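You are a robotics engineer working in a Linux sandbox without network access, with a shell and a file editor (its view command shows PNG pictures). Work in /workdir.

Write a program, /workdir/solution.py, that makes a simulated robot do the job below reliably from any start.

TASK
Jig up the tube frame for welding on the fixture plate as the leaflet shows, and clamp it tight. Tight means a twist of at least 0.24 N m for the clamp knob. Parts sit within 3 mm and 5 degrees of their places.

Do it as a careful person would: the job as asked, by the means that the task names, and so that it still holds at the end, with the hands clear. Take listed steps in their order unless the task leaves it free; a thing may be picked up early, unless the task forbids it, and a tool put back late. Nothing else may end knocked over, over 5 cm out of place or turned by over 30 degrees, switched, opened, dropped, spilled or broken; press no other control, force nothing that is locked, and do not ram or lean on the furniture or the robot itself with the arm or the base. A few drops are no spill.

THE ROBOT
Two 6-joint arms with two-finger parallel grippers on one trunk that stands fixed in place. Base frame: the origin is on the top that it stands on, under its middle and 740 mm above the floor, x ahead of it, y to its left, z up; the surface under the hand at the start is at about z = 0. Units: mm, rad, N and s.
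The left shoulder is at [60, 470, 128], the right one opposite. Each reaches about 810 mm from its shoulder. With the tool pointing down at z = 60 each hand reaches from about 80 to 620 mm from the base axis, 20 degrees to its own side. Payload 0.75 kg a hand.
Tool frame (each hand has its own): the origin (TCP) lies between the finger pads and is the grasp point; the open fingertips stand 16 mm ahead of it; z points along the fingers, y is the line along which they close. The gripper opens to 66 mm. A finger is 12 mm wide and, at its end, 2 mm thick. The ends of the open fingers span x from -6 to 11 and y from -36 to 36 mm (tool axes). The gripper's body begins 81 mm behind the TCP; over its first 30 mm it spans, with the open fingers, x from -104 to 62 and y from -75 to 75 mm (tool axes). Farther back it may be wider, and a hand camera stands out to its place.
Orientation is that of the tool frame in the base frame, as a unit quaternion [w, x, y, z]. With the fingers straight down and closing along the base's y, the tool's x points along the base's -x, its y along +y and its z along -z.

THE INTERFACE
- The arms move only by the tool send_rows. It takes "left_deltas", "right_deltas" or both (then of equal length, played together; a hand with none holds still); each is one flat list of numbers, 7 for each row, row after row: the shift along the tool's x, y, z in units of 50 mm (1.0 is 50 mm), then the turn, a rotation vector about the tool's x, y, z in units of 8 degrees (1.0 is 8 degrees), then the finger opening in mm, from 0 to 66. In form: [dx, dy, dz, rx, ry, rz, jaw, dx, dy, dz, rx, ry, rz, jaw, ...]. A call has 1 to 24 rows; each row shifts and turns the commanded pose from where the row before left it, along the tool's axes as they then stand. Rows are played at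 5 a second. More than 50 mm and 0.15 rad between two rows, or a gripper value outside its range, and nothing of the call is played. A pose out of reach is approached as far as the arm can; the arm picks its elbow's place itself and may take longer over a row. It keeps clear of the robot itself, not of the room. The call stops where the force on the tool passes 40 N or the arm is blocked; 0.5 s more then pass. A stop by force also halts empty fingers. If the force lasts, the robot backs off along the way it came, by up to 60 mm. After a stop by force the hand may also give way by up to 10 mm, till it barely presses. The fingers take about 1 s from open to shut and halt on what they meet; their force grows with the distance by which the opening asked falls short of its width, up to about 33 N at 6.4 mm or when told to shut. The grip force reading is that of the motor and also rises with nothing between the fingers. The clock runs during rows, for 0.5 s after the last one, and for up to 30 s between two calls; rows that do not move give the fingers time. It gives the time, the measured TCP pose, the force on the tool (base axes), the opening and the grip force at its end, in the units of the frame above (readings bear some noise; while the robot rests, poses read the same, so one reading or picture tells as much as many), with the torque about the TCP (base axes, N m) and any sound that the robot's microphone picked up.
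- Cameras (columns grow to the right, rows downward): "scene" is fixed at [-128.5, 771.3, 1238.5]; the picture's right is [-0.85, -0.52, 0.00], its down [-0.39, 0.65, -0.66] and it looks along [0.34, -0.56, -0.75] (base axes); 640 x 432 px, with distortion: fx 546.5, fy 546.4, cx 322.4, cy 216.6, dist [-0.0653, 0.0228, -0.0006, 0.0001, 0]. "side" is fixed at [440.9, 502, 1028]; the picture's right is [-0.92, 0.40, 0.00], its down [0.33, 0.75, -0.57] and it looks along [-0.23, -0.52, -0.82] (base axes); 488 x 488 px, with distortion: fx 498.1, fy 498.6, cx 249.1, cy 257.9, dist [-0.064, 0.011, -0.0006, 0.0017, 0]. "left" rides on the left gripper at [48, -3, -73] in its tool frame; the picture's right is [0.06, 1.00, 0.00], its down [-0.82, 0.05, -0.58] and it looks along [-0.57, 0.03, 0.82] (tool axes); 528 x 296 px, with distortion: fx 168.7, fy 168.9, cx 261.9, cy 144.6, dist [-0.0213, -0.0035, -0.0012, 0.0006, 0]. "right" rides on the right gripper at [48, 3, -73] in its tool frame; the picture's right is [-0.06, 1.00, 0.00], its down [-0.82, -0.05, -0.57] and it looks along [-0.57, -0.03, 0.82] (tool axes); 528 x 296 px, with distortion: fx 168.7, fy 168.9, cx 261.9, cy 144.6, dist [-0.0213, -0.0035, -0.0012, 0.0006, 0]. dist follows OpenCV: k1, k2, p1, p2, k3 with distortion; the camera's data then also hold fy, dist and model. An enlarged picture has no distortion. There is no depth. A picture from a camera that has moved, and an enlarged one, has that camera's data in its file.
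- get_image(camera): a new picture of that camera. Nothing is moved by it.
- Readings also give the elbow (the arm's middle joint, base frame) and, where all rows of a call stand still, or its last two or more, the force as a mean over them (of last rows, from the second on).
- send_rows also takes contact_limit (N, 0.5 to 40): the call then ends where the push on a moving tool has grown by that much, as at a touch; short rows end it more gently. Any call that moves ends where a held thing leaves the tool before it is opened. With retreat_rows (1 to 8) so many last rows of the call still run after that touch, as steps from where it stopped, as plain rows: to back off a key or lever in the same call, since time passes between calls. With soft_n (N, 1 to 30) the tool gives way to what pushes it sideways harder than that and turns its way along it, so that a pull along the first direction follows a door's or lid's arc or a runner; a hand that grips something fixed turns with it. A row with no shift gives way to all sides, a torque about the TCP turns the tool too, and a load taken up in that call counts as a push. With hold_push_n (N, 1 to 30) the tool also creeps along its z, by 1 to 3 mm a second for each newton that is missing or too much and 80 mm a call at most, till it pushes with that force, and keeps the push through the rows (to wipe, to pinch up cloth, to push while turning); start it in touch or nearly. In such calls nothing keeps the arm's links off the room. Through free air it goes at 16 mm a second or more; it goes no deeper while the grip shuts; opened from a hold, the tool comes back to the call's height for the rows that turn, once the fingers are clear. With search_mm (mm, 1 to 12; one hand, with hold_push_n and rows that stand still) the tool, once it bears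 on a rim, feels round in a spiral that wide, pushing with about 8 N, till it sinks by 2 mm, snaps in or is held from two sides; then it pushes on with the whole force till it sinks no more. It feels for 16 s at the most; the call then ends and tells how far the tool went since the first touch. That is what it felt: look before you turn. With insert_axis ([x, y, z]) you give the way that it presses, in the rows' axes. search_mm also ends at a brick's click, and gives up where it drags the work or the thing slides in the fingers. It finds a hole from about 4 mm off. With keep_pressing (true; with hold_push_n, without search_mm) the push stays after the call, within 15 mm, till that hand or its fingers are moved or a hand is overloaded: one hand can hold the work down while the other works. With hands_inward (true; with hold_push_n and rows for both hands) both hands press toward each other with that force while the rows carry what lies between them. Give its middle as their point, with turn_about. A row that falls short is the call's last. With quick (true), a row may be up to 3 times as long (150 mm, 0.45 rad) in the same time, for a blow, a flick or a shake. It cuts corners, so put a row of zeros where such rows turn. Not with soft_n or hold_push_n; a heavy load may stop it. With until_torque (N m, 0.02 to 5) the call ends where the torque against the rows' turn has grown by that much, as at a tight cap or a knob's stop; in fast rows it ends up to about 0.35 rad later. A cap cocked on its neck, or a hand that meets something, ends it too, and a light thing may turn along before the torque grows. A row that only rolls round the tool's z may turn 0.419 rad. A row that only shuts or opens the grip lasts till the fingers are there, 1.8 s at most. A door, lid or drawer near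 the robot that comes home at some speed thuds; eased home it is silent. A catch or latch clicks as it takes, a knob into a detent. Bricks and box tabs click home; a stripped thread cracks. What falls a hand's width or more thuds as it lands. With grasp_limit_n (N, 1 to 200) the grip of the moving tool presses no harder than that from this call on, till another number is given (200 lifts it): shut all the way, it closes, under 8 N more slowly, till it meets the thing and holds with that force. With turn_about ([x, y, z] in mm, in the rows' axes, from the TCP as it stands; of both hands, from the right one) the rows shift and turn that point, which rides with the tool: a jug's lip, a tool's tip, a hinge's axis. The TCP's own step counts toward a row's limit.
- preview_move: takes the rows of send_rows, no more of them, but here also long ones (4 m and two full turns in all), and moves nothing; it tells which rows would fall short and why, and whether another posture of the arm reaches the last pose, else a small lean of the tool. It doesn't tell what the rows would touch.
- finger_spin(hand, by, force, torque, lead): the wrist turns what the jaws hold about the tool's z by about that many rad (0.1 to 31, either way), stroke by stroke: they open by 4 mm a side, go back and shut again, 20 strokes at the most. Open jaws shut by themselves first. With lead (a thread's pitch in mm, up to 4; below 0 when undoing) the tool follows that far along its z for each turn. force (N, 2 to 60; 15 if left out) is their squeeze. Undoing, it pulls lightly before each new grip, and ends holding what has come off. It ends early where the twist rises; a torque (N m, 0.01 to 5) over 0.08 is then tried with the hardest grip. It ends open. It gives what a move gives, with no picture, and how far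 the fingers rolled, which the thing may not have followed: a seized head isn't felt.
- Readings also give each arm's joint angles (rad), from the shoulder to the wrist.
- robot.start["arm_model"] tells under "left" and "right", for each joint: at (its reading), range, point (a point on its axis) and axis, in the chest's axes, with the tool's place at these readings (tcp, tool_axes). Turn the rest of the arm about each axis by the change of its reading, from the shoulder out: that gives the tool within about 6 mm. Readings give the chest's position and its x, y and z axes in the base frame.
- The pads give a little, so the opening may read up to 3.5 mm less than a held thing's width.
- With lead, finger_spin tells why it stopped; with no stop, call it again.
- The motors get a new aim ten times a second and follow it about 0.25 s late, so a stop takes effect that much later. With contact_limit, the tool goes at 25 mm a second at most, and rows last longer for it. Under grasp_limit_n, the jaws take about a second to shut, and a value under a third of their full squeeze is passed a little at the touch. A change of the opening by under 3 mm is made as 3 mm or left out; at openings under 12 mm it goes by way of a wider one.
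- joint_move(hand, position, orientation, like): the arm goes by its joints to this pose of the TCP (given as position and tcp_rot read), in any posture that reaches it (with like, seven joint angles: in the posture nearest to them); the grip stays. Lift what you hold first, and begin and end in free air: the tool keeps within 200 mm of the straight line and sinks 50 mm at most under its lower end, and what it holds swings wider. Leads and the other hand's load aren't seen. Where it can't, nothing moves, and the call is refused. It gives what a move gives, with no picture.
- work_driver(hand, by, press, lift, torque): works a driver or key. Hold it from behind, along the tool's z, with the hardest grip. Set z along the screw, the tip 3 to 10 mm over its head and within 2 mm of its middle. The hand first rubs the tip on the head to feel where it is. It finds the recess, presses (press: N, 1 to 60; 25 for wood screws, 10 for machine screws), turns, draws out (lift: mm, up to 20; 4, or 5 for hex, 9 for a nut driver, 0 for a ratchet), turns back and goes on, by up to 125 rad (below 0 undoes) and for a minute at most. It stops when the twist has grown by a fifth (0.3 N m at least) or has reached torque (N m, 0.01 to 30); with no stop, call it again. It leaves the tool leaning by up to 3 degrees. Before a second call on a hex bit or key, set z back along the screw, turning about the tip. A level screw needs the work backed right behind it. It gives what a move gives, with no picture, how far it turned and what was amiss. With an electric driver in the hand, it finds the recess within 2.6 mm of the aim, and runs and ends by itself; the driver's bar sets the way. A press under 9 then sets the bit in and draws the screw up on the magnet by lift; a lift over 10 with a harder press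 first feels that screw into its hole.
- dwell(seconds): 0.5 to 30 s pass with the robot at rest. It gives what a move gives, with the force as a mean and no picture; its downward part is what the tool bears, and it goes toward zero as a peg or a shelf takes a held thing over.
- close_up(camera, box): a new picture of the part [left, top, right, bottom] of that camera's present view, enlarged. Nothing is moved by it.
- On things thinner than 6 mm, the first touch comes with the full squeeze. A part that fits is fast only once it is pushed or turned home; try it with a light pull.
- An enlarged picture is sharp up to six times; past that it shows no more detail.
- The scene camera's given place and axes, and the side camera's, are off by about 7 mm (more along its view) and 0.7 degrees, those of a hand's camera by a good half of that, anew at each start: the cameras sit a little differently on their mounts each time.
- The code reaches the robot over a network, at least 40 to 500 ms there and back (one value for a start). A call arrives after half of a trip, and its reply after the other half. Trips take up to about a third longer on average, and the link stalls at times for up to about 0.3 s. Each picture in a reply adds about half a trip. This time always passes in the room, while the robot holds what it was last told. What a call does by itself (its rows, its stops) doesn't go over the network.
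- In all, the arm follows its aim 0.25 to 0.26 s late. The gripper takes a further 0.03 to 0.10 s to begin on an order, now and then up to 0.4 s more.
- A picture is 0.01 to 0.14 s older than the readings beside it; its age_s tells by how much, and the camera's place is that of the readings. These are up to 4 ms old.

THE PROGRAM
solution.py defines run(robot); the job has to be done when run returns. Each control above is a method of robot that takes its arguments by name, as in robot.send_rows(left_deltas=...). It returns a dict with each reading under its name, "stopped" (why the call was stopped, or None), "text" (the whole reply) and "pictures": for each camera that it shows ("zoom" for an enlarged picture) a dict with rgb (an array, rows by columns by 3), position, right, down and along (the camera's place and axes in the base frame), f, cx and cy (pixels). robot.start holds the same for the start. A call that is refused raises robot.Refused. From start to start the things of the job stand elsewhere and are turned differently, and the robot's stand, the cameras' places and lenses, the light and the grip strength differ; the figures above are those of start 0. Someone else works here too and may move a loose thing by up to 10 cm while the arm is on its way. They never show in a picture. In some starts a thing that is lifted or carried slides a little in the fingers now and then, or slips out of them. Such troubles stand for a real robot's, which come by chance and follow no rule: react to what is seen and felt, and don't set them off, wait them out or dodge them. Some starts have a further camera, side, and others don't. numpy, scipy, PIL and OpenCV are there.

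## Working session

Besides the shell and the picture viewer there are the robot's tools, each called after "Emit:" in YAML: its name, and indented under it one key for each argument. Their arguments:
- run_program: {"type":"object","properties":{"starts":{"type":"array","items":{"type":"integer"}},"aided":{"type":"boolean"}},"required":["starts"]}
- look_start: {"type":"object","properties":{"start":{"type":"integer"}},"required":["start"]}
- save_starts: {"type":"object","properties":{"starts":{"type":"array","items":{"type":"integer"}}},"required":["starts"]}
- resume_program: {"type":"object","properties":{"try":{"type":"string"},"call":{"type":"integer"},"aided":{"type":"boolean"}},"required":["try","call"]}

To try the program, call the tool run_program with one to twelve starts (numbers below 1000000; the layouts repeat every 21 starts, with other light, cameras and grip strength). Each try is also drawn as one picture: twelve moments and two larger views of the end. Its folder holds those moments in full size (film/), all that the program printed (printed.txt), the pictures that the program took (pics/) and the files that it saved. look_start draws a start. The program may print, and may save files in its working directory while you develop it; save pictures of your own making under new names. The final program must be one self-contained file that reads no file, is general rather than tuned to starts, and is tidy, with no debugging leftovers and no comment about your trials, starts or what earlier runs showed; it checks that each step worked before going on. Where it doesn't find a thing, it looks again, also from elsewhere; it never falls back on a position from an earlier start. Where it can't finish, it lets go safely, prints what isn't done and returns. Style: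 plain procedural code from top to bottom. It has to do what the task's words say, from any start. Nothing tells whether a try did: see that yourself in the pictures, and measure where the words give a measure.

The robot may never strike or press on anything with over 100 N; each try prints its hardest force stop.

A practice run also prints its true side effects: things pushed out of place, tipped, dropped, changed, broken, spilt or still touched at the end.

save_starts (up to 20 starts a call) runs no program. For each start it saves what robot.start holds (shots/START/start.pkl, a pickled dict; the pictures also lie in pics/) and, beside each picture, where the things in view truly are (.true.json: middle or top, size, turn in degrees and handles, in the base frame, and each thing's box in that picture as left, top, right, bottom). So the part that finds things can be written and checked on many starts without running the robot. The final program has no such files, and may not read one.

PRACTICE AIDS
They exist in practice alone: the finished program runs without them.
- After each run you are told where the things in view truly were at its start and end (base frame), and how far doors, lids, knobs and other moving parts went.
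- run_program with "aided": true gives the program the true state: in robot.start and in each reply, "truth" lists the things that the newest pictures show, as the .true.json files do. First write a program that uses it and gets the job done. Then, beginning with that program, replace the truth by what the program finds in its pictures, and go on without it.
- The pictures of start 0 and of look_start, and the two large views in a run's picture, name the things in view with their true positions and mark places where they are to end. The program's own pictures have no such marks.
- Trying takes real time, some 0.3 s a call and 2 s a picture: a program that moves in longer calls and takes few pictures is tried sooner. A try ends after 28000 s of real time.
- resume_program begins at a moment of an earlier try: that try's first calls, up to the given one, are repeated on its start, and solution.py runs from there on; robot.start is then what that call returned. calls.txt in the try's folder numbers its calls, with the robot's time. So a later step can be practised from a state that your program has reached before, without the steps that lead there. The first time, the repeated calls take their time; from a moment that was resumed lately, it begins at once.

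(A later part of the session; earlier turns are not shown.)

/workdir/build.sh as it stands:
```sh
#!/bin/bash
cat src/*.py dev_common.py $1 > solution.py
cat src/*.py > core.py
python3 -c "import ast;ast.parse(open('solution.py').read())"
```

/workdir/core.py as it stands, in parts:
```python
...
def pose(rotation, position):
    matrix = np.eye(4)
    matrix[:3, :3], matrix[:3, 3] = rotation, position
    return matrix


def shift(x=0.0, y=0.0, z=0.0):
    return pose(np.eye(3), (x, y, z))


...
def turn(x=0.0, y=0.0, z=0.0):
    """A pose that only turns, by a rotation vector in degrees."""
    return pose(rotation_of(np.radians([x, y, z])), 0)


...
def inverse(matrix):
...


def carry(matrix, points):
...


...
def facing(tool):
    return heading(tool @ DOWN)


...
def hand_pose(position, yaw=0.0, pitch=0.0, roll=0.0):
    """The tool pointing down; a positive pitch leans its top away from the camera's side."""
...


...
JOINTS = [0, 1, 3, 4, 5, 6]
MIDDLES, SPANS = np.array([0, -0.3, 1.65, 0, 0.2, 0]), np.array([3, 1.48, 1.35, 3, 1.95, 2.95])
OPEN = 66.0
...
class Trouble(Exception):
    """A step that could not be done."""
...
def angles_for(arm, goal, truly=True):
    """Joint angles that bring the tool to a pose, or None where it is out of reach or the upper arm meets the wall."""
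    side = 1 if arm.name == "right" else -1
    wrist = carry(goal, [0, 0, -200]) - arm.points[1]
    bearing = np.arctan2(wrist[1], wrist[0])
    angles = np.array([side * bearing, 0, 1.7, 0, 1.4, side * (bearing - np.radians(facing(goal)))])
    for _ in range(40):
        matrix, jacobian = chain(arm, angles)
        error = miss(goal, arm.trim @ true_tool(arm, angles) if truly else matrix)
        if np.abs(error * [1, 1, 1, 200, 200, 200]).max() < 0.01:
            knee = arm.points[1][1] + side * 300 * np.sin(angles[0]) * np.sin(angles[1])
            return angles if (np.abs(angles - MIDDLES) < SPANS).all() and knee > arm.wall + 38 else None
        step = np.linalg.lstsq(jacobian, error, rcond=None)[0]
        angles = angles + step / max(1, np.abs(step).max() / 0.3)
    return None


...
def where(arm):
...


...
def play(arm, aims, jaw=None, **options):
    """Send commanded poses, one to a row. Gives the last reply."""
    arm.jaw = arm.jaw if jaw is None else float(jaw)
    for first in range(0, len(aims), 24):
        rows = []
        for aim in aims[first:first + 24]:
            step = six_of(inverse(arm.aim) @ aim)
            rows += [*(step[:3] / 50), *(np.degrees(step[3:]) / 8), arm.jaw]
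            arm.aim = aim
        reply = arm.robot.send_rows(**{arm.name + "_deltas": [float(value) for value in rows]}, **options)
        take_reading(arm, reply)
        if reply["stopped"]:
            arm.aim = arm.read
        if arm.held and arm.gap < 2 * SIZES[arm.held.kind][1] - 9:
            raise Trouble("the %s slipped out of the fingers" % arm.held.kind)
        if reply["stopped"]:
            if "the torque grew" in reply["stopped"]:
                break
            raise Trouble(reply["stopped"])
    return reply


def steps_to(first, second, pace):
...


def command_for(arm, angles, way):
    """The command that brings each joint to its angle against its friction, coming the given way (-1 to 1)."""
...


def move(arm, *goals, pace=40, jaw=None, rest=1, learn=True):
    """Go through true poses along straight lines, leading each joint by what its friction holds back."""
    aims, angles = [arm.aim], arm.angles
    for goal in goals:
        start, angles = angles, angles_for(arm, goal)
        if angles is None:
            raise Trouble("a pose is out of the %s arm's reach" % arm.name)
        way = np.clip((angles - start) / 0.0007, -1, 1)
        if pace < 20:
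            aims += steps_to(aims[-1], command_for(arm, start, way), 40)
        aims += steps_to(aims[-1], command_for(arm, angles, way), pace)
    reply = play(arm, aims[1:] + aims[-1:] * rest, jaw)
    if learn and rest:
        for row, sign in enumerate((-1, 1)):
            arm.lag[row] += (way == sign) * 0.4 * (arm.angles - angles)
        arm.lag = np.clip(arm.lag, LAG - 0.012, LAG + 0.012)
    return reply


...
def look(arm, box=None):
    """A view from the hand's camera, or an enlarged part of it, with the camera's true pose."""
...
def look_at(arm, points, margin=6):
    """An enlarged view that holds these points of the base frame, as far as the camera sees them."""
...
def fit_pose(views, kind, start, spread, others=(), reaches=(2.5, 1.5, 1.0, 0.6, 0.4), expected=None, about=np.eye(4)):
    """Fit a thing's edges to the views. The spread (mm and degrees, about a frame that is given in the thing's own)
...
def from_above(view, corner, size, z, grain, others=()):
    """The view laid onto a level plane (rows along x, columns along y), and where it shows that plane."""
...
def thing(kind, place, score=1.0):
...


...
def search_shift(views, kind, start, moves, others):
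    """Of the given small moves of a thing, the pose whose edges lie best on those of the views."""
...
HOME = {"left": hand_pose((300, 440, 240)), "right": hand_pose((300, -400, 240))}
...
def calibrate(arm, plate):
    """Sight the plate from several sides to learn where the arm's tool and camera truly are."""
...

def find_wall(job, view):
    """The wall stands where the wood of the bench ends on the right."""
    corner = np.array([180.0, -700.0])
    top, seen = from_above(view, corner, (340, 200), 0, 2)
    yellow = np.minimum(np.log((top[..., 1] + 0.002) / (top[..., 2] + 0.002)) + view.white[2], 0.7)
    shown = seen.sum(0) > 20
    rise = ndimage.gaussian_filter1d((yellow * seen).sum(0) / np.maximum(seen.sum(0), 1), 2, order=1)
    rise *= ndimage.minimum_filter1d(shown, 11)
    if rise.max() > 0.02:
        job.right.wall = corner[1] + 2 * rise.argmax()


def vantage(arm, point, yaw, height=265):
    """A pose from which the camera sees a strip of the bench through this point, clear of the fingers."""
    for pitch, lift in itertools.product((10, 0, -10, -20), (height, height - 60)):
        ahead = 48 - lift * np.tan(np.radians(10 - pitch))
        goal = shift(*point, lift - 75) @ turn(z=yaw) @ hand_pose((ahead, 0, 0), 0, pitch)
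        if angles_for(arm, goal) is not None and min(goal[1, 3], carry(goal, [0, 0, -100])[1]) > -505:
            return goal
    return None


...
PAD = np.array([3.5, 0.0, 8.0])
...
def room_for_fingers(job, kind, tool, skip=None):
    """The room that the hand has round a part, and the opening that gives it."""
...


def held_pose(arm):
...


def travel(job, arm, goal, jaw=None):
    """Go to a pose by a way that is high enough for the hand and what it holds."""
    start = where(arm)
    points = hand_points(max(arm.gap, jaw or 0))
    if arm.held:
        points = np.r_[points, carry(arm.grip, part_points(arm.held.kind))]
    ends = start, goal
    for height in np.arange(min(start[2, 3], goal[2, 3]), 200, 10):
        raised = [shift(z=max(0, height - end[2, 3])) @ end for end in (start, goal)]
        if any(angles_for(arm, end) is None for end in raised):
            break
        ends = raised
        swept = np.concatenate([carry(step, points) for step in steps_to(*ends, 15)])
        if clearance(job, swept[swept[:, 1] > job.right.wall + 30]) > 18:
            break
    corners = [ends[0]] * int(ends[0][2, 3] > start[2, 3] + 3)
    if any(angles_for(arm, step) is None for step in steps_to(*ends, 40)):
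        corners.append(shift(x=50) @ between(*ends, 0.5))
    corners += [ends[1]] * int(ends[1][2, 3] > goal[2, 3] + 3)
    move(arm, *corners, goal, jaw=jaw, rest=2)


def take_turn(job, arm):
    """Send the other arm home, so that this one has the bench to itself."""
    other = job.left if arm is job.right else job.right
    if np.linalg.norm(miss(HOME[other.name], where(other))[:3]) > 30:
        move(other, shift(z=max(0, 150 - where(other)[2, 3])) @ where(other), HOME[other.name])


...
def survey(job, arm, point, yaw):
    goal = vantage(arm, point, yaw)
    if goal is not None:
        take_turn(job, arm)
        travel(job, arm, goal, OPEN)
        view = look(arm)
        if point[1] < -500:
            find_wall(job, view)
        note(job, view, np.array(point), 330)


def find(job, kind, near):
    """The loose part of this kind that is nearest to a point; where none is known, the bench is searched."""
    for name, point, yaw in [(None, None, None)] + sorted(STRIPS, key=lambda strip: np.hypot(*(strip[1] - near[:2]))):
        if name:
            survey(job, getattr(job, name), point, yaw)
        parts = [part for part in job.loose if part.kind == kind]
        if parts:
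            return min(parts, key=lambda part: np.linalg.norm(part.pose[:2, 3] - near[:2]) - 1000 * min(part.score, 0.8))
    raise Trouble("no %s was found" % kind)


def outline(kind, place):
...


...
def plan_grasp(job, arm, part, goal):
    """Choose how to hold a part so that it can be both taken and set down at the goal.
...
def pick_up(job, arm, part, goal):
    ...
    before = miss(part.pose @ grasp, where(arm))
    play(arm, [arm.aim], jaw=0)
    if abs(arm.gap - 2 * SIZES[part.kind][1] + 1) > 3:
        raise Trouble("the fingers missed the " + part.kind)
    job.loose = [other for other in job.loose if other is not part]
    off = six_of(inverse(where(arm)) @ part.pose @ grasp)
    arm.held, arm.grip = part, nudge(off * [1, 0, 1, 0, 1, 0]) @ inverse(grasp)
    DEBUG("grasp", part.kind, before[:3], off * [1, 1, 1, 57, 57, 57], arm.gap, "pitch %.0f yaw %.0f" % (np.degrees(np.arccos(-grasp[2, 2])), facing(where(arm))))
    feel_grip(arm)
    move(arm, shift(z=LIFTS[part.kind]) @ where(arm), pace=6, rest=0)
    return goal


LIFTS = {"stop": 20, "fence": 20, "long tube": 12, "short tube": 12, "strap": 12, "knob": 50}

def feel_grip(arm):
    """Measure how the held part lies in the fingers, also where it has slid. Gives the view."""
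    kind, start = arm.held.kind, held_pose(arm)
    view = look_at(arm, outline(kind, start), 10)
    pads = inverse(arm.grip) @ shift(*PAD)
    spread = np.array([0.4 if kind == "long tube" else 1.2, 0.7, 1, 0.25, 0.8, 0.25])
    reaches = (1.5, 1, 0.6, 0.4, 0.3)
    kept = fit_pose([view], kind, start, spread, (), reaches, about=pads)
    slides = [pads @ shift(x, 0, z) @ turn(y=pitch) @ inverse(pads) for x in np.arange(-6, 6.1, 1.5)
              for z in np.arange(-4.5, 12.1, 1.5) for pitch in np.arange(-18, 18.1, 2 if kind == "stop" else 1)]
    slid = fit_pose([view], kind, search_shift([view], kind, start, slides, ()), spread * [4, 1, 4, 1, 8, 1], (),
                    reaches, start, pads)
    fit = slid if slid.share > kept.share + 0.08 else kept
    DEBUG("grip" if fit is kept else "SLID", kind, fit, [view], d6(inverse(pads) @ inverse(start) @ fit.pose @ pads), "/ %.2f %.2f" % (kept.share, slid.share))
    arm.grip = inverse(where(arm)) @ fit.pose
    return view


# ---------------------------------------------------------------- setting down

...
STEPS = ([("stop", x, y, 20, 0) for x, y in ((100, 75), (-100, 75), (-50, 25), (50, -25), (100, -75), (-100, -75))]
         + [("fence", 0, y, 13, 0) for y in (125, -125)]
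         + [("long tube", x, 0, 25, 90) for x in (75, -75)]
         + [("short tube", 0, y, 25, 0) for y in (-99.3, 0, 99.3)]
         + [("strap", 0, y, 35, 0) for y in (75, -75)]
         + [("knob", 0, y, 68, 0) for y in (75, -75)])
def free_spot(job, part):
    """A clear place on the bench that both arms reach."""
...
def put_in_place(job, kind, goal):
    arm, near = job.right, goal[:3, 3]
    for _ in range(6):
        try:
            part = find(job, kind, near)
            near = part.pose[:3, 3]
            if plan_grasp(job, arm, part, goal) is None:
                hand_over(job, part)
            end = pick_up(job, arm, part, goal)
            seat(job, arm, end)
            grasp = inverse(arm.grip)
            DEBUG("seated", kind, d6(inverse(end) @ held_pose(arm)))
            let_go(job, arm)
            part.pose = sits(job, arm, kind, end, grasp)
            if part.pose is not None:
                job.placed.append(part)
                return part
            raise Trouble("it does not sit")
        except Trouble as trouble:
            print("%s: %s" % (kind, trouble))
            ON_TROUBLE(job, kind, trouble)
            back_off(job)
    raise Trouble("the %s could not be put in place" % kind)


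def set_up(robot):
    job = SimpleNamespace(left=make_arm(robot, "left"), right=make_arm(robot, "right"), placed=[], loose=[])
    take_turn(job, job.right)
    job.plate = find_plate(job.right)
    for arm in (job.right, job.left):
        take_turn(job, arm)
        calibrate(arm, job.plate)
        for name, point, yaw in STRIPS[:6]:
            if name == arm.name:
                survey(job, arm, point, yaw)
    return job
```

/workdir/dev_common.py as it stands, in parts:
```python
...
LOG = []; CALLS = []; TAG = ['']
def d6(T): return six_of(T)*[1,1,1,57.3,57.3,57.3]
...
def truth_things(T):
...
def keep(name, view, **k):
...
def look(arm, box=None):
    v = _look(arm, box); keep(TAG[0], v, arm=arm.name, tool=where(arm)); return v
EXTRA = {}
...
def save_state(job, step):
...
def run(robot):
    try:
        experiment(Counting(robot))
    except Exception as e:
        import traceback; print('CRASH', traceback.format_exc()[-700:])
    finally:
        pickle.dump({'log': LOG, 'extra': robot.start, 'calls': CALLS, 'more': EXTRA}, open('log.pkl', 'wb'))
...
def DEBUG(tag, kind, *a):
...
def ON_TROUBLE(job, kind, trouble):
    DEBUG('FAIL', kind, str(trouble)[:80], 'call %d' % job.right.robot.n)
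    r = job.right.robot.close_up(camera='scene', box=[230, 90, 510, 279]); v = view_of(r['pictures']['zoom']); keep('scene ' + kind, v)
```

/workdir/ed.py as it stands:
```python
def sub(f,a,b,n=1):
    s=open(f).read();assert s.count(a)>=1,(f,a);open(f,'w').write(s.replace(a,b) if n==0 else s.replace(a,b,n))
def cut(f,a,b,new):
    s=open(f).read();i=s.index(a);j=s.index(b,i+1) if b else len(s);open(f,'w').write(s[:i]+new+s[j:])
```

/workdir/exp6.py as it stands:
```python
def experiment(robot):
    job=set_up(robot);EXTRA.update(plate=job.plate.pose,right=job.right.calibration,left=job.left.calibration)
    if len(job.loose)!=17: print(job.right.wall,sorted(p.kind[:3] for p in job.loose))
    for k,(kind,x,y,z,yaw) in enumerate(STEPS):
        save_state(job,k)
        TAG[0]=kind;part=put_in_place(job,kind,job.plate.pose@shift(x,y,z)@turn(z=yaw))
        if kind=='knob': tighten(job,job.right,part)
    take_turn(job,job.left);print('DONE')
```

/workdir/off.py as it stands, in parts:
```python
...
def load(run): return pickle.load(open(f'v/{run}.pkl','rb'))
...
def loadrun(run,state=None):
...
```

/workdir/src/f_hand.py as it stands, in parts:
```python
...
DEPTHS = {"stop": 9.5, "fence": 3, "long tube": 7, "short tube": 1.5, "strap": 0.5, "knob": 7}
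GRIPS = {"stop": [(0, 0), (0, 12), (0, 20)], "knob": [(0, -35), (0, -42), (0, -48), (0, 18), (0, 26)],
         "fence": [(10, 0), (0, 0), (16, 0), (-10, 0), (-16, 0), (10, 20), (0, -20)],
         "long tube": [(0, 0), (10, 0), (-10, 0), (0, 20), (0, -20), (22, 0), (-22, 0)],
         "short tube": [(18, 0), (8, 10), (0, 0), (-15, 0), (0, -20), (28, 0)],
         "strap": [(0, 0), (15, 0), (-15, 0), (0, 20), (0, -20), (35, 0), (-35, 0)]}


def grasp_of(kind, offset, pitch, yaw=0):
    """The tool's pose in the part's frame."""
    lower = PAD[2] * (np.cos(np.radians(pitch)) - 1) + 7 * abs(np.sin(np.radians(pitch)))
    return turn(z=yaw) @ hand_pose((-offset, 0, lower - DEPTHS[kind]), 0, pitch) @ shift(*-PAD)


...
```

```bash
cd /workdir && python3 - <<'E'
from ed import *
A='src/a_base.py';F='src/f_hand.py';S='src/e_spot.py';G='src/g_job.py'
sub(A,"MIDDLES, SPANS = np.array([0, -0.3, 1.65, 0, 0.2, 0]), np.array([3, 1.48, 1.35, 3, 1.95, 2.95])",
"LOWEST, HIGHEST = np.array([-1.5, -1.78, 0.3, -3, -1.75, -2.95]), np.array([1.315, 1.18, 3, 3, 2.15, 2.95])")
sub(A,'or None where it is out of reach or the upper arm meets the wall."""','or None where it is out of reach or the arm meets the wall."""')
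sub(A,"    wrist = carry(goal, [0, 0, -200]) - arm.points[1]\n    bearing = np.arctan2(wrist[1], wrist[0])",
"    wrist = carry(goal, [0, 0, -200])\n    bearing = np.arctan2(*(wrist - arm.points[1])[1::-1])")
sub(A,"            return angles if (np.abs(angles - MIDDLES) < SPANS).all() and knee > arm.wall + 38 else None",
"            clear = min(knee - 38, wrist[1] - 55) > arm.wall\n            return angles if clear and (LOWEST < angles).all() and (angles < HIGHEST).all() else None")
sub(A,'''        if reply["stopped"]:
            arm.aim = arm.read
        if arm.held''','''        if reply["stopped"]:
            arm.aim = arm.read
        elif "out of reach" in reply["text"]:
            arm.aim = arm.read
            arm.robot.joint_move(hand=arm.name, position=reply[arm.name + "_position"],
                                 orientation=reply[arm.name + "_tcp_rot"], like=reply[arm.name + "_joint angles"])
            raise Trouble("the %s arm fell short of a pose" % arm.name)
        if arm.held''')
sub(A,'''        aims += steps_to(aims[-1], command_for(arm, angles, way), pace)
    reply = play(arm, aims[1:] + aims[-1:] * rest, jaw)''','''        aims += steps_to(aims[-1], command_for(arm, angles, way), pace)
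        aims += aims[-1:] * (rest if goal is goals[-1] else 1)
    reply = play(arm, aims[1:], jaw)''')
sub(F,"swept[swept[:, 1] > job.right.wall + 30]) > 18:","swept[swept[:, 1] > job.right.wall + 50]) > 32:")
sub(F,'''        move(other, shift(z=max(0, 150 - where(other)[2, 3])) @ where(other), HOME[other.name])''',
'''        climb = 150 - where(other)[2, 3]
        if climb > 0:
            play(other, steps_to(other.aim, shift(z=climb) @ other.aim, 30))
        move(other, HOME[other.name])''')
sub(F,'''        if point[1] < -500:
            find_wall(job, view)
''','')
cut(S,"def find_wall","def vantage",'''def spot_wall(view):
    """Where the wood of the bench ends on the right and the wall stands, or None."""
    corner = np.array([240.0, -680.0])
    top, seen = from_above(view, corner, (320, 160), 0, 2)
    yellow = np.minimum(np.log((top[..., 1] + 0.002) / (top[..., 2] + 0.002)) + view.white[2], 0.7)
    shown = seen.sum(0) > 20
    rise = ndimage.gaussian_filter1d((yellow * seen).sum(0) / np.maximum(seen.sum(0), 1), 2, order=1)
    rise *= ndimage.minimum_filter1d(shown, 11)
    return corner[1] + 2 * rise.argmax() if rise.max() > 0.02 else None


''')
sub(F,"def find(job, kind, near):",'''def find_wall(arm):
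    for x in (430, 370, 490):
        move(arm, hand_pose((x, -450, 210), 0, 10), rest=2)
        wall = spot_wall(look(arm))
        if wall is not None:
            return wall
    raise Trouble("the wall on the right was not found")


def find(job, kind, near):''')
sub(G,"        calibrate(arm, job.plate)\n","        calibrate(arm, job.plate)\n        if arm is job.right:\n            arm.wall = find_wall(arm)\n")
cut(F,"def feel_grip","# ---------------------------------------------------------------- setting down",'''def feel_grip(arm, lifted=True):
    """Measure how the held part lies in the fingers, also where it has slid since it was lifted. Gives the view."""
    kind, start = arm.held.kind, held_pose(arm)
    view = look_at(arm, outline(kind, start), 10)
    pads = inverse(arm.grip) @ shift(*PAD)
    spread = np.array([0.4 if kind == "long tube" else 1.2, 1, 0.5, 0.2, 0.3, 0.3])
    reaches = (2.5, 1.5, 1, 0.7, 0.6)
    fit = kept = slid = fit_pose([view], kind, start, spread, (), reaches, about=pads)
    if lifted:
        slides = [pads @ shift(x, 0, z) @ turn(y=pitch) @ inverse(pads) for x in np.arange(-6, 6.1, 1.5)
                  for z in np.arange(-4.5, 12.1, 1.5) for pitch in np.arange(-18, 18.1, 2 if kind == "stop" else 1)]
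        slid = fit_pose([view], kind, search_shift([view], kind, start, slides, ()), spread * [4, 1, 8, 1, 20, 1], (),
                        reaches[1:], start, pads)
        fit = slid if slid.share > kept.share + 0.12 else kept
    LOG[-1]["grip"] = (kind, arm.grip, lifted)
    DEBUG("grip" if fit is kept else "SLID", kind, fit, [view], d6(inverse(pads) @ inverse(start) @ fit.pose @ pads), "/ %.2f %.2f" % (kept.share, slid.share))
    arm.grip = inverse(where(arm)) @ fit.pose
    return view


''')
sub(F,"    feel_grip(arm)\n    move(arm, shift(z=LIFTS","    feel_grip(arm, lifted=False)\n    move(arm, shift(z=LIFTS")
D='dev_common.py'
sub(D,"keep(TAG[0], v, arm=arm.name, tool=where(arm))","keep(TAG[0], v, arm=arm.name, tool=where(arm), truth=arm.robot.last.get('truth'), n=arm.robot.n)")
sub(D,"print('CRASH', traceback.format_exc()[-700:])","print('CRASH', traceback.format_exc()[-120:] if isinstance(e, Trouble) else traceback.format_exc()[-400:])")
sub(G,'print("%s: %s" % (kind, trouble))','print("%s: %s" % (kind, str(trouble)[:60]))')
sub(G,"    for _ in range(6):\n        try:\n            part = find","    for _ in range(4):\n        try:\n            part = find")
sub(D,"    DEBUG('FAIL', kind,","    if 'slipped' in str(trouble): save_state(job, 50)\n    DEBUG('FAIL', kind,")
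E
./build.sh exp6.py && cat > an16.py <<'E'
from off import *
import core,json,glob
core.DEBUG=lambda *a:None
for s in map(int,sys.argv[1:]):
    D,L,job=loadrun('018_start0',0);o='';job.right.wall=-590
    job.left.calibration[:]=0;job.right.calibration[:]=0;job.plate.pose=shift(300,-200,32)
    job.loose=[]
    for f in glob.glob(f'shots/{s}/**/*.true.json',recursive=True):
        for t in truth_things(json.load(open(f))):
            if all(np.linalg.norm(t.pose[:3,3]-u.pose[:3,3])>5 for u in job.loose): job.loose.append(t)
    out=[]
    for kind,x,y,z,yaw in STEPS:
        goal=job.plate.pose@shift(x,y,z)@turn(z=yaw)
        if not [p for p in job.loose if p.kind==kind]: out.append('?');continue
        part=find(job,kind,goal[:3,3]);arm=job.right;p=plan_grasp(job,arm,part,goal);o=''
        if p is None: arm=job.left;g=free_spot(job,part);p=plan_grasp(job,arm,part,g);o='L'
        if p is None: out.append('NONE'+kind+str(part.pose[:2,3]));continue
        g,op,e=p;f=part.pose;r=room_for_fingers(job,kind,f@g,part)[0]
        pit=np.degrees(np.arcsin(g[2,0]))
        out.append(o+kind[0]+'%d'%facing(f@g)+('p%d'%pit if abs(pit)>1 else '')+('(r%.1f)'%r if r<2.4 else ''))
        job.loose=[q for q in job.loose if q is not part];job.placed.append(thing(kind,goal))
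    print(s,*out)
E
(python3 an16.py 0 1 2 3 4 5 6 7 8 9 > v/p1.txt 2>&1 & python3 an16.py 10 11 12 13 14 15 16 17 18 19 > v/p2.txt 2>&1; wait); cat v/p1.txt v/p2.txt
```

```text
0 s90 s90 s90 s90 s90p12 s90p12 f-1 f-1 l0 l-2 Ls-3 Ls33 Ls6 s101p-20 s81 k-90p-35 ?
1 s90 s90 s90 s90 s90 s90 f8 f8 l0 l-3 Ls2p10 Ls-21 Ls-12 s-83p20 s93 k-90p-35 ?
2 s90 s90 s90 s90 s90 s120 f0 f0 NONElong tube[187. -33.] NONElong tube[187. -33.] Ls4 Ls-1 Ls2 s-83 s83 k-90p-35 ?
3 s90 s90 s90 s90 s90 s90 f2 f2 l1 l-3 Ls3 Ls22 Ls3 s86p-20 s88 k-90p-35 ?
4 s90 s90 s90 s90 s90p12 s90p12 f3 f3 l2 l3 Ls-3 Ls31 Ls8 s-89p20 s82 k-90p-35 ?
5 s90 s90 s90 s90 s90p11 s90p11 f2 f2 l2 l7 Ls-5 Ls3 Ls6 s92(r1.5) s80 k-90p-35 ?
6 s90 s90 s90 s90 s90p20 s90p20 f0 f0 l-4 l0 Ls-4 Ls-2 Ls1 s91(r1.2) s101 k-90p-42 ?
7 s90 s90 s90 s90 s90 s90 f1 f1 l1 l-2 Ls-10 Ls-14 Ls4 s-86p20 s82 k-90p-35 ?
8 s89 s89 s89 s89 s89p12 s89p12 f-3 f-3 l6 l-2 Ls5 Ls-25 Ls-8 s98 s96 k-90p-35 ?
9 s90 s90 s90 s90 s90p12 s90p12 f0 f0 l-4 l4 Ls2 Ls-1 Ls13 s90 s84 k-90p-35 ?
10 s89 s89 s89 s89 s120 s89p12 f-5 f-5 l-1 l1 Ls-1 Ls12 Ls4p10 s74 s-84p20 k-90p-35 ?
11 s90 s90 s90 s90 s90 s90 f0 f0 l2 l3 Ls0 Ls-1p10 Ls-1 s-84p20 s90 k-90p-35 ?
12 s90 s90 s90 s90 s90 s90 f2 f2 l5 l-2 Ls4 Ls-12 Ls6 s-84 s92 k-90p-35 ?
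13 s90 s90 s90 s90 s90 s90 f9 f9 l11p20 l4 Ls-4 Ls-4 Ls-5 s102 s95 k-90p-35 ?
14 s90 s90 s90 s90 s90p12 s90p12 f1 f1 l-4 l2 Ls-1 Ls-29 Ls-6 s-80 s79 k-90p-35 ?
15 s90 s90 s90 s90 s90p12 s90p12 f-4 f-4 l7 l-1 Ls1 Ls26 Ls2 s-81 s91 k-90p-35 ?
16 s90 s90 s90 s90 s90 s90 f5 f5 l8 l-1 Ls-6 Ls-19 Ls2 s-86p20 s87 k-90p-35 ?
17 s90 s90 s90 s90 s90 s90 f2 f2 l-2 l-2 Ls3 Ls-13 Ls-22 s90 s95 k-90p-35 ?
18 s90 s90 s90 s90 s90p12 s90p20 f-2 f-2 l1 l2 Ls6p10 Ls-1 Ls12 s-89(r1.8) s82 k-90p-35 ?
19 s90 s90 s90 s90 s90 s90 f3 f3 l0 l6 Ls-8 Ls26 Ls4 s-87 s90 k-90p-35 ?
```

```bash
cd /workdir && python3 - <<'E'
from ed import *
F='src/f_hand.py'
cut(F,'GRIPS = {"stop"','def grasp_of','''GRIPS = {"stop": [(0, 0), (0, 12), (0, 20)], "knob": [(0, -35), (0, -42), (0, -48), (0, 18), (0, 26)],
         "fence": [(10, 0), (0, 0), (16, 0), (-10, 0), (-16, 0), (10, 20), (0, -20)],
         "long tube": [(0, 0), (10, 0), (-10, 0), (0, 20), (0, -20), (22, 0), (-22, 0), (22, 15), (-22, -15),
                       (34, 0), (-34, 0), (34, 20), (-34, -20), (46, 20), (-46, -20)],
         "short tube": [(18, 0), (8, 10), (0, 0), (-15, 0), (0, -20), (28, 0), (18, 20), (-28, 0), (-18, -20)],
         "strap": [(0, 0), (15, 0), (-15, 0), (0, 20), (0, -20), (35, 0), (-35, 0), (30, 20), (-30, -20)]}


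''')
E
./build.sh exp6.py && python3 an16.py 2
```

```text
2 s90 s90 s90 s90 s90 s120 f0 f0 l-1p20 l-13 Ls4 Ls-1 Ls2 s-83 s83 k-90p-35 ?
```

Emit:
run_program:
  starts: [1,2,3,4,5,7]
  aided: true

```text
start 1: the program ran to its end; ended at 592 s after 388 calls; force stops 0; side effects: none; picture: runs/020_start1/film.png
truly, at the start (base frame, mm): round stop middle [407.0, -391.0, 23.0], turned -82.0 degrees; round stop middle [415.0, -448.0, 23.0], turned -82.0 degrees; round stop middle [422.0, -504.0, 23.0], turned -82.0 degrees; round stop middle [461.0, -384.0, 23.0], turned -82.0 degrees; round stop middle [469.0, -440.0, 23.0], turned -82.0 degrees; round stop middle [477.0, -497.0, 23.0], turned -82.0 degrees; fence bar middle [288.0, -408.0, 20.0], turned -82.0 degrees; fence bar middle [296.0, -464.0, 20.0], turned -82.0 degrees; long tube middle [303.0, 2.0, 13.0], turned 0.0 degrees; long tube middle [290.0, 56.0, 13.0], turned -3.0 degrees; short tube middle [150.0, 113.0, 13.0], turned 2.0 degrees; short tube middle [432.0, 149.0, 13.0], turned -21.0 degrees; short tube middle [234.0, 188.0, 13.0], turned -12.0 degrees; clamp strap middle [465.0, -32.0, 5.0], turned -83.0 degrees; clamp strap middle [490.0, -219.0, 5.0], turned -86.0 degrees; clamp knob middle [260.0, -533.0, 41.0], turned -82.0 degrees
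truly, at the end (base frame, mm): round stop middle [200.0, -125.0, 35.0], turned -81.0 degrees; round stop middle [250.0, -175.0, 35.0], turned -78.0 degrees; round stop middle [400.0, -275.0, 35.0], turned -80.0 degrees; round stop middle [400.0, -125.0, 35.0], turned -81.0 degrees; round stop middle [350.0, -225.0, 35.0], turned -82.0 degrees; round stop middle [200.0, -275.0, 35.0], turned -80.0 degrees; fence bar middle [300.0, -75.0, 32.0], turned -90.0 degrees; fence bar middle [300.0, -325.0, 32.0], turned -90.0 degrees; long tube middle [376.0, -199.0, 45.0], turned 90.0 degrees; long tube middle [225.0, -201.0, 45.0], turned -90.0 degrees; short tube middle [253.0, 0.0, 13.0], turned 1.0 degrees; short tube middle [432.0, 149.0, 13.0], turned -21.0 degrees; short tube middle [258.0, -10.0, 38.0], turned 0.0 degrees; clamp strap middle [465.0, -32.0, 5.0], turned -83.0 degrees; clamp strap middle [490.0, -219.0, 5.0], turned -86.0 degrees; clamp knob middle [260.0, -532.0, 41.0], turned -82.0 degrees
short tube: the short tube slipped out of the fingers
short tube: the short tube is not where it was
short tube: the short tube is not where it was
short tube: the short tube is not where it was
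CRASH   raise Trouble("the %s could not be put in place" % kind)
<run_path>.Trouble: the short tube could not be put in place

start 2: the program ran to its end; ended at 710 s after 464 calls; force stops 0; side effects: none; picture: runs/020_start2/film.png
truly, at the start (base frame, mm): round stop middle [404.0, -407.0, 23.0], turned -90.0 degrees; round stop middle [404.0, -464.0, 23.0], turned -90.0 degrees; round stop middle [403.0, -521.0, 23.0], turned -90.0 degrees; round stop middle [459.0, -408.0, 23.0], turned -90.0 degrees; round stop middle [459.0, -465.0, 23.0], turned -90.0 degrees; round stop middle [458.0, -522.0, 23.0], turned -90.0 degrees; fence bar middle [284.0, -406.0, 20.0], turned -90.0 degrees; fence bar middle [284.0, -463.0, 20.0], turned -90.0 degrees; long tube middle [187.0, -33.0, 13.0], turned -2.0 degrees; long tube middle [279.0, 38.0, 13.0], turned -13.0 degrees; short tube middle [232.0, 116.0, 13.0], turned 4.0 degrees; short tube middle [420.0, 146.0, 13.0], turned -1.0 degrees; short tube middle [227.0, 184.0, 13.0], turned 2.0 degrees; clamp strap middle [462.0, -31.0, 5.0], turned -83.0 degrees; clamp strap middle [482.0, -252.0, 5.0], turned -96.0 degrees; clamp knob middle [238.0, -526.0, 41.0], turned -90.0 degrees
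truly, at the end (base frame, mm): round stop middle [400.0, -125.0, 35.0], turned -92.0 degrees; round stop middle [250.0, -175.0, 35.0], turned -90.0 degrees; round stop middle [400.0, -275.0, 35.0], turned -91.0 degrees; round stop middle [200.0, -125.0, 35.0], turned -91.0 degrees; round stop middle [350.0, -225.0, 35.0], turned -92.0 degrees; round stop middle [200.0, -275.0, 35.0], turned -91.0 degrees; fence bar middle [300.0, -75.0, 32.0], turned -90.0 degrees; fence bar middle [300.0, -325.0, 32.0], turned -90.0 degrees; long tube middle [376.0, -200.0, 45.0], turned -90.0 degrees; long tube middle [225.0, -201.0, 45.0], turned -89.0 degrees; short tube middle [301.0, -298.0, 45.0], turned 0.0 degrees; short tube middle [301.0, -200.0, 45.0], turned 0.0 degrees; short tube middle [302.0, -102.0, 45.0], turned 0.0 degrees; clamp strap middle [462.0, -31.0, 5.0], turned -83.0 degrees; clamp strap middle [482.0, -252.0, 5.0], turned -96.0 degrees; clamp knob middle [238.0, -526.0, 41.0], turned -90.0 degrees
-602.0 ['fen', 'fen', 'kno', 'kno', 'lon', 'lon', 'sho', 'sho', 'sho', 'sho', 'sto', 'sto', 'sto', 'sto', 'sto', 'sto', 'str', 'str']
short tube: it does not sit
short tube: there is no room to take the short tube
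short tube: there is no room to take the short tube
short tube: there is no room to take the short tube
CRASH   raise Trouble("the %s could not be put in place" % kind)
<run_path>.Trouble: the short tube could not be put in place

start 3: the program ran to its end; ended at 1184 s after 766 calls; force stops 1, the hardest at 40 N; side effects: none; picture: runs/020_start3/film.png
truly, at the start (base frame, mm): round stop middle [374.0, -400.0, 23.0], turned -88.0 degrees; round stop middle [376.0, -457.0, 23.0], turned -88.0 degrees; round stop middle [377.0, -514.0, 23.0], turned -88.0 degrees; round stop middle [429.0, -398.0, 23.0], turned -88.0 degrees; round stop middle [431.0, -455.0, 23.0], turned -88.0 degrees; round stop middle [432.0, -512.0, 23.0], turned -88.0 degrees; fence bar middle [254.0, -403.0, 20.0], turned -88.0 degrees; fence bar middle [256.0, -460.0, 20.0], turned -88.0 degrees; long tube middle [289.0, -3.0, 13.0], turned 1.0 degrees; long tube middle [286.0, 58.0, 13.0], turned -3.0 degrees; short tube middle [207.0, 113.0, 13.0], turned 3.0 degrees; short tube middle [408.0, 136.0, 13.0], turned 22.0 degrees; short tube middle [276.0, 206.0, 13.0], turned 3.0 degrees; clamp strap middle [444.0, -21.0, 5.0], turned -94.0 degrees; clamp strap middle [479.0, -271.0, 5.0], turned -92.0 degrees; clamp knob middle [212.0, -524.0, 41.0], turned -88.0 degrees
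truly, at the end (base frame, mm): round stop middle [200.0, -125.0, 35.0], turned -88.0 degrees; round stop middle [250.0, -175.0, 35.0], turned -88.0 degrees; round stop middle [200.0, -275.0, 35.0], turned -89.0 degrees; round stop middle [400.0, -125.0, 35.0], turned -86.0 degrees; round stop middle [350.0, -225.0, 35.0], turned -88.0 degrees; round stop middle [400.0, -275.0, 35.0], turned -79.0 degrees; fence bar middle [300.0, -75.0, 32.0], turned -90.0 degrees; fence bar middle [300.0, -325.0, 32.0], turned -90.0 degrees; long tube middle [376.0, -199.0, 45.0], turned 90.0 degrees; long tube middle [224.0, -201.0, 45.0], turned -90.0 degrees; short tube middle [300.0, -296.0, 45.0], turned 0.0 degrees; short tube middle [301.0, -199.0, 45.0], turned 0.0 degrees; short tube middle [300.0, -102.0, 45.0], turned 0.0 degrees; clamp strap middle [300.0, -125.0, 62.0], turned 180.0 degrees; clamp strap middle [300.0, -275.0, 62.0], turned 180.0 degrees; clamp knob middle [300.0, -275.0, 60.0], turned -108.0 degrees
-588.0 ['fen', 'fen', 'kno', 'kno', 'lon', 'lon', 'sho', 'sho', 'sho', 'sho', 'sto', 'sto', 'sto', 'sto', 'sto', 'sto', 'str', 'str']
long tube: stopped in row 6 (right hand): the force on the tool passed 
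DONE

start 4: the program ran to its end; ended at 1000 s after 618 calls; force stops 0; side effects: none; picture: runs/020_start4/film.png
truly, at the start (base frame, mm): round stop middle [415.0, -420.0, 23.0], turned -87.0 degrees; round stop middle [418.0, -477.0, 23.0], turned -87.0 degrees; round stop middle [421.0, -533.0, 23.0], turned -87.0 degrees; round stop middle [470.0, -417.0, 23.0], turned -87.0 degrees; round stop middle [473.0, -473.0, 23.0], turned -87.0 degrees; round stop middle [476.0, -530.0, 23.0], turned -87.0 degrees; fence bar middle [295.0, -426.0, 20.0], turned -87.0 degrees; fence bar middle [298.0, -483.0, 20.0], turned -87.0 degrees; long tube middle [270.0, -11.0, 13.0], turned 2.0 degrees; long tube middle [278.0, 50.0, 13.0], turned 3.0 degrees; short tube middle [232.0, 105.0, 13.0], turned -3.0 degrees; short tube middle [383.0, 138.0, 13.0], turned 31.0 degrees; short tube middle [172.0, 162.0, 13.0], turned 8.0 degrees; clamp strap middle [481.0, -42.0, 5.0], turned -89.0 degrees; clamp strap middle [467.0, -234.0, 5.0], turned -98.0 degrees; clamp knob middle [257.0, -549.0, 41.0], turned -87.0 degrees
truly, at the end (base frame, mm): round stop middle [400.0, -125.0, 35.0], turned -86.0 degrees; round stop middle [250.0, -175.0, 35.0], turned -86.0 degrees; round stop middle [400.0, -275.0, 35.0], turned -86.0 degrees; round stop middle [200.0, -125.0, 35.0], turned -86.0 degrees; round stop middle [350.0, -225.0, 35.0], turned -86.0 degrees; round stop middle [200.0, -275.0, 35.0], turned -87.0 degrees; fence bar middle [300.0, -75.0, 32.0], turned -90.0 degrees; fence bar middle [300.0, -325.0, 32.0], turned -90.0 degrees; long tube middle [376.0, -199.0, 45.0], turned 90.0 degrees; long tube middle [225.0, -199.0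, 45.0], turned 90.0 degrees; short tube middle [301.0, -299.0, 45.0], turned 0.0 degrees; short tube middle [302.0, -200.0, 45.0], turned 0.0 degrees; short tube middle [300.0, -99.0, 45.0], turned 0.0 degrees; clamp strap middle [301.0, -125.0, 62.0], turned 0.0 degrees; clamp strap middle [300.0, -275.0, 62.0], turned -180.0 degrees; clamp knob middle [300.0, -275.0, 60.0], turned -124.0 degrees
knob: the knob is not where it was
DONE

start 5: the program ran to its end; ended at 1032 s after 686 calls; force stops 0; side effects: none; picture: runs/020_start5/film.png
truly, at the start (base frame, mm): round stop middle [409.0, -419.0, 23.0], turned -88.0 degrees; round stop middle [411.0, -476.0, 23.0], turned -88.0 degrees; round stop middle [413.0, -533.0, 23.0], turned -88.0 degrees; round stop middle [464.0, -417.0, 23.0], turned -88.0 degrees; round stop middle [466.0, -474.0, 23.0], turned -88.0 degrees; round stop middle [468.0, -531.0, 23.0], turned -88.0 degrees; fence bar middle [289.0, -423.0, 20.0], turned -88.0 degrees; fence bar middle [291.0, -480.0, 20.0], turned -88.0 degrees; long tube middle [288.0, -15.0, 13.0], turned 2.0 degrees; long tube middle [278.0, 48.0, 13.0], turned 7.0 degrees; short tube middle [192.0, 114.0, 13.0], turned -5.0 degrees; short tube middle [505.0, 81.0, 13.0], turned 3.0 degrees; short tube middle [346.0, 169.0, 13.0], turned 6.0 degrees; clamp strap middle [438.0, -48.0, 5.0], turned -88.0 degrees; clamp strap middle [473.0, -240.0, 5.0], turned -100.0 degrees; clamp knob middle [248.0, -545.0, 41.0], turned -88.0 degrees
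truly, at the end (base frame, mm): round stop middle [400.0, -125.0, 35.0], turned -90.0 degrees; round stop middle [250.0, -175.0, 35.0], turned -89.0 degrees; round stop middle [400.0, -275.0, 35.0], turned -90.0 degrees; round stop middle [200.0, -125.0, 35.0], turned -89.0 degrees; round stop middle [350.0, -225.0, 35.0], turned -81.0 degrees; round stop middle [200.0, -275.0, 35.0], turned -89.0 degrees; fence bar middle [300.0, -75.0, 32.0], turned -90.0 degrees; fence bar middle [300.0, -325.0, 32.0], turned -90.0 degrees; long tube middle [376.0, -199.0, 45.0], turned 90.0 degrees; long tube middle [226.0, -199.0, 45.0], turned 90.0 degrees; short tube middle [300.0, -299.0, 45.0], turned 0.0 degrees; short tube middle [300.0, -200.0, 45.0], turned 0.0 degrees; short tube middle [301.0, -101.0, 45.0], turned 0.0 degrees; clamp strap middle [299.0, -275.0, 62.0], turned -180.0 degrees; clamp strap middle [300.0, -125.0, 62.0], turned -180.0 degrees; clamp knob middle [300.0, -275.0, 60.0], turned -116.0 degrees
DONE

start 7: the program ran to its end; ended at 1117 s after 649 calls; force stops 0; side effects: none; picture: runs/020_start7/film.png
truly, at the start (base frame, mm): round stop middle [395.0, -400.0, 23.0], turned -89.0 degrees; round stop middle [397.0, -457.0, 23.0], turned -89.0 degrees; round stop middle [398.0, -514.0, 23.0], turned -89.0 degrees; round stop middle [450.0, -398.0, 23.0], turned -89.0 degrees; round stop middle [452.0, -455.0, 23.0], turned -89.0 degrees; round stop middle [453.0, -512.0, 23.0], turned -89.0 degrees; fence bar middle [275.0, -402.0, 20.0], turned -89.0 degrees; fence bar middle [277.0, -459.0, 20.0], turned -89.0 degrees; long tube middle [246.0, -14.0, 13.0], turned 1.0 degrees; long tube middle [282.0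, 36.0, 13.0], turned -2.0 degrees; short tube middle [255.0, 98.0, 13.0], turned -10.0 degrees; short tube middle [472.0, 121.0, 13.0], turned -14.0 degrees; short tube middle [181.0, 193.0, 13.0], turned 4.0 degrees; clamp strap middle [486.0, -27.0, 5.0], turned -86.0 degrees; clamp strap middle [481.0, -245.0, 5.0], turned -98.0 degrees; clamp knob middle [233.0, -523.0, 41.0], turned -89.0 degrees
truly, at the end (base frame, mm): round stop middle [400.0, -125.0, 35.0], turned -88.0 degrees; round stop middle [250.0, -175.0, 35.0], turned -88.0 degrees; round stop middle [400.0, -275.0, 35.0], turned -88.0 degrees; round stop middle [200.0, -125.0, 35.0], turned -89.0 degrees; round stop middle [350.0, -225.0, 35.0], turned -88.0 degrees; round stop middle [200.0, -275.0, 35.0], turned -88.0 degrees; fence bar middle [300.0, -75.0, 32.0], turned -90.0 degrees; fence bar middle [300.0, -325.0, 32.0], turned -90.0 degrees; long tube middle [376.0, -199.0, 45.0], turned 90.0 degrees; long tube middle [224.0, -201.0, 45.0], turned -90.0 degrees; short tube middle [299.0, -300.0, 45.0], turned 0.0 degrees; short tube middle [299.0, -199.0, 45.0], turned 0.0 degrees; short tube middle [301.0, -100.0, 45.0], turned 0.0 degrees; clamp strap middle [300.0, -125.0, 62.0], turned 0.0 degrees; clamp strap middle [300.0, -276.0, 62.0], turned 180.0 degrees; clamp knob middle [300.0, -275.0, 60.0], turned -109.0 degrees
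-592.0 ['fen', 'fen', 'kno', 'kno', 'lon', 'lon', 'sho', 'sho', 'sto', 'sto', 'sto', 'sto', 'sto', 'sto', 'str', 'str']
DONE
```

```bash
cd /workdir && grep -h "measure short\|TROUBLE\|FAIL" runs/020_start3/notes.txt | cut -c1-150; awk '/STATE 10 /,/STATE 11 /' runs/020_start3/notes.txt | tail -14 | cut -c1-130; echo; awk '/STATE 12 /,/FAIL/' runs/020_start2/notes.txt | tail -14 | cut -c1-130; echo; for s in 1 2 3 4 5 7; do grep SLID runs/020_start$s/notes.txt | sed "s/^/$s: /" | cut -c1-100; done; python3 - <<'E'
from off import *
D,L,job=loadrun('020_start3',0)
print([v.truth for v in L if hasattr(v,'grip')][3].__repr__()[:900])
E
```

```text
229 TROUBLE right stopped in row 6 (right hand): the force on the tool passed its limit at 40 N (the reading [273.4 23.3 24.5] 24.5 rows 15 stopped in
229 FAIL long tube stopped in row 6 (right hand): the force on the tool passed its limit at 40 N (t call 315
301 measure short tube sh0.56 n55 #102 [0.1 -0.8 0.2 0.0 -0.0 -0.0] [0.1 -100.1 25.2]
385 measure short tube sh0.89 n102 #125 [-1.2 0.6 1.3 -0.0 0.3 0.0] [-1.2 0.6 26.3]
422 measure short tube sh0.98 n112 #134 [-0.4 -0.8 1.5 -0.1 0.5 -0.1] [-0.4 98.5 26.5]
288 grasp short tube [-0.4 -0.2 0.7] [0.1 0.1 -2.6 -0.3 0.2 0.3] 24.5 pitch 0 yaw 0
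288 grip short tube sh0.60 n55 #99 [-0.6 1.1 0.2 0.0 0.1 0.0] / 0.60 0.60
291 bring short tube [0.5 0.8 0.7 0.5 1.3 0.0] 3.4
291 trim plate sh1.00 n41 #100 [0.5 0.1 0.5 -0.0 -0.0 0.0]
291 grip short tube sh0.76 n70 #101 [0.1 -0.2 0.1 -0.0 0.1 0.2] / 0.76 0.76
292 bring short tube [-0.7 0.5 -0.1 -0.7 0.2 -0.1] 2.8
293 bring short tube [-1.0 0.6 1.0 -1.0 0.4 0.8] 4.3
294 bring short tube [-1.5 1.4 0.6 -1.5 2.0 0.6] -2.4
295 bring short tube [-0.1 0.7 0.2 -0.1 0.2 -0.7] -2.7
296 bring short tube [-0.1 0.5 0.9 -0.1 0.8 0.6] 3.2
297 bring short tube [0.5 1.8 3.1 0.5 2.1 3.3] 18.7
297 seated short tube [0.5 1.9 0.7 0.1 -0.1 0.1]
301 measure short tube sh0.56 n55 #102 [0.1 -0.8 0.2 0.0 -0.0 -0.0] [0.1 -100.1 25.2]
301 STATE 11 call 406

327 bring short tube [-0.2 1.6 6.5 -0.2 1.8 7.0] 18.3
328 wiggle short tube [0.0 1.8 6.0 -0.0 2.0 7.1] 9.6
329 bring short tube [-0.6 0.3 1.1 -0.6 0.4 0.4] -2.7
329 trim plate sh0.97 n78 #113 [-0.1 -0.1 0.1 0.0 0.0 0.0]
329 grip short tube sh0.85 n77 #114 [0.2 -0.1 -0.1 0.0 0.0 0.0] / 0.85 0.91
330 bring short tube [-0.1 -0.3 -1.5 -0.1 -0.3 -1.7] 0.5
331 bring short tube [0.2 0.5 1.2 0.2 0.4 1.3] 1.5
332 bring short tube [-2.9 1.3 0.0 -2.9 1.4 -0.2] -1.3
333 bring short tube [-1.8 -1.2 -6.6 -1.8 -1.2 -8.1] -2.8
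334 bring short tube [-0.4 -0.7 -2.1 -0.4 -0.5 -3.1] -1.2
335 bring short tube [-0.5 0.3 2.5 -0.5 0.2 2.3] 9.6
335 seated short tube [-0.4 -0.7 -0.1 -0.2 0.1 -0.1]
339 measure short tube sh0.95 n108 #115 [-0.3 -0.9 2.7 -0.2 0.4 -0.4] [-0.3 98.4 27.7]
339 FAIL short tube it does not sit call 456

2: 140 SLID fence sh0.97 n132 #61 [-0.4 0.0 1.7 0.0 -1.2 0.1] / 0.79 0.97
2: 157 SLID fence sh0.97 n134 #67 [-0.5 -0.1 1.4 -0.0 -1.2 0.1] / 0.82 0.97
3: 190 SLID long tube sh0.61 n60 #75 [0.1 -0.9 -2.6 -0.0 -0.7 0.1] / 0.41 0.61
3: 210 SLID long tube sh0.88 n91 #79 [-1.0 -0.3 1.9 -0.0 0.8 -0.2] / 0.46 0.88
3: 244 SLID long tube sh0.91 n97 #90 [0.5 0.6 2.3 0.0 0.1 -0.4] / 0.51 0.91
3: 251 SLID long tube sh0.86 n93 #92 [0.5 0.3 -0.8 0.0 -4.6 0.1] / 0.38 0.86
3: 326 SLID short tube sh0.91 n81 #110 [-1.7 0.1 0.1 -0.0 0.8 0.3] / 0.76 0.91
3: 333 SLID short tube sh0.79 n71 #112 [-0.0 0.2 -0.8 -0.0 4.4 -0.0] / 0.66 0.79
3: 339 SLID short tube sh0.88 n79 #114 [1.3 0.3 -0.2 -0.0 4.7 -0.0] / 0.38 0.88
3: 345 SLID short tube sh0.92 n82 #116 [-2.0 -0.1 0.4 0.0 4.3 0.0] / 0.68 0.92
3: 351 SLID short tube sh0.91 n82 #118 [0.1 -0.1 0.1 0.0 3.5 0.1] / 0.61 0.91
3: 361 SLID short tube sh0.90 n79 #120 [-0.2 -0.0 -1.0 -0.0 1.3 -0.2] / 0.73 0.90
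3: 367 SLID short tube sh0.74 n70 #122 [-0.2 0.1 0.0 -0.0 2.4 -0.2] / 0.52 0.74
3: 373 SLID short tube sh0.78 n74 #124 [-0.1 0.3 -0.0 -0.0 4.1 -0.1] / 0.28 0.78
3: 411 SLID short tube sh0.89 n79 #133 [-2.0 0.0 0.1 -0.0 0.5 -0.0] / 0.72 0.89
5: 238 SLID long tube sh0.94 n89 #85 [-0.8 -0.3 -0.8 -0.0 -2.2 0.1] / 0.69 0.94
5: 274 SLID short tube sh0.70 n62 #94 [-1.3 -0.0 -0.5 -0.0 1.8 -0.4] / 0.46 0.70
5: 317 SLID short tube sh0.86 n76 #105 [-1.6 -0.0 -0.0 0.0 0.8 0.2] / 0.74 0.86
5: 353 SLID short tube sh0.92 n81 #114 [-1.1 -0.0 -0.3 0.0 0.8 -0.0] / 0.72 0.92
7: 177 SLID long tube sh0.72 n82 #73 [0.2 0.5 -0.8 -0.0 -3.9 -0.4] / 0.59 0.72
7: 276 SLID short tube sh0.87 n80 #99 [-0.1 -0.3 -1.0 -0.0 1.0 0.0] / 0.72 0.87
[{'name': 'round stop', 'centre': [201.0, -128.0, 63.0], 'size': [24.0, 24.0, 34.0], 'yaw': -88.0, 'tilt': 0, 'foot_top_z': [45.0, 80.0]}, {'name': 'round stop', 'centre': [376.0, -457.0, 23.0], 'size': [24.0, 24.0, 34.0], 'yaw': -88.0, 'tilt': 0, 'foot_top_z': [6.0, 40.0]}, {'name': 'round stop', 'centre': [377.0, -514.0, 23.0], 'size': [24.0, 24.0, 34.0], 'yaw': -88.0, 'tilt': 0, 'foot_top_z': [6.0, 40.0]}, {'name': 'round stop', 'centre': [400.0, -125.0, 35.0], 'size': [24.0, 24.0, 34.0], 'yaw': -88.0, 'tilt': 0, 'foot_top_z': [18.0, 52.0]}, {'name': 'round stop', 'centre': [431.0, -455.0, 23.0], 'size': [24.0, 24.0, 34.0], 'yaw': -88.0, 'tilt': 0, 'foot_top_z': [6.0, 40.0]}, {'name': 'round stop', 'centre': [432.0, -512.0, 23.0], 'size': [24.0, 24.0, 34.0], 'yaw': -88.0, 'tilt': 0, 'foot_top_z': [6.0, 40.0]}, {'name': 'fence bar', 'centre': [254.0, -403.0, 20.0], 'size': [24.0, 150.0
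```

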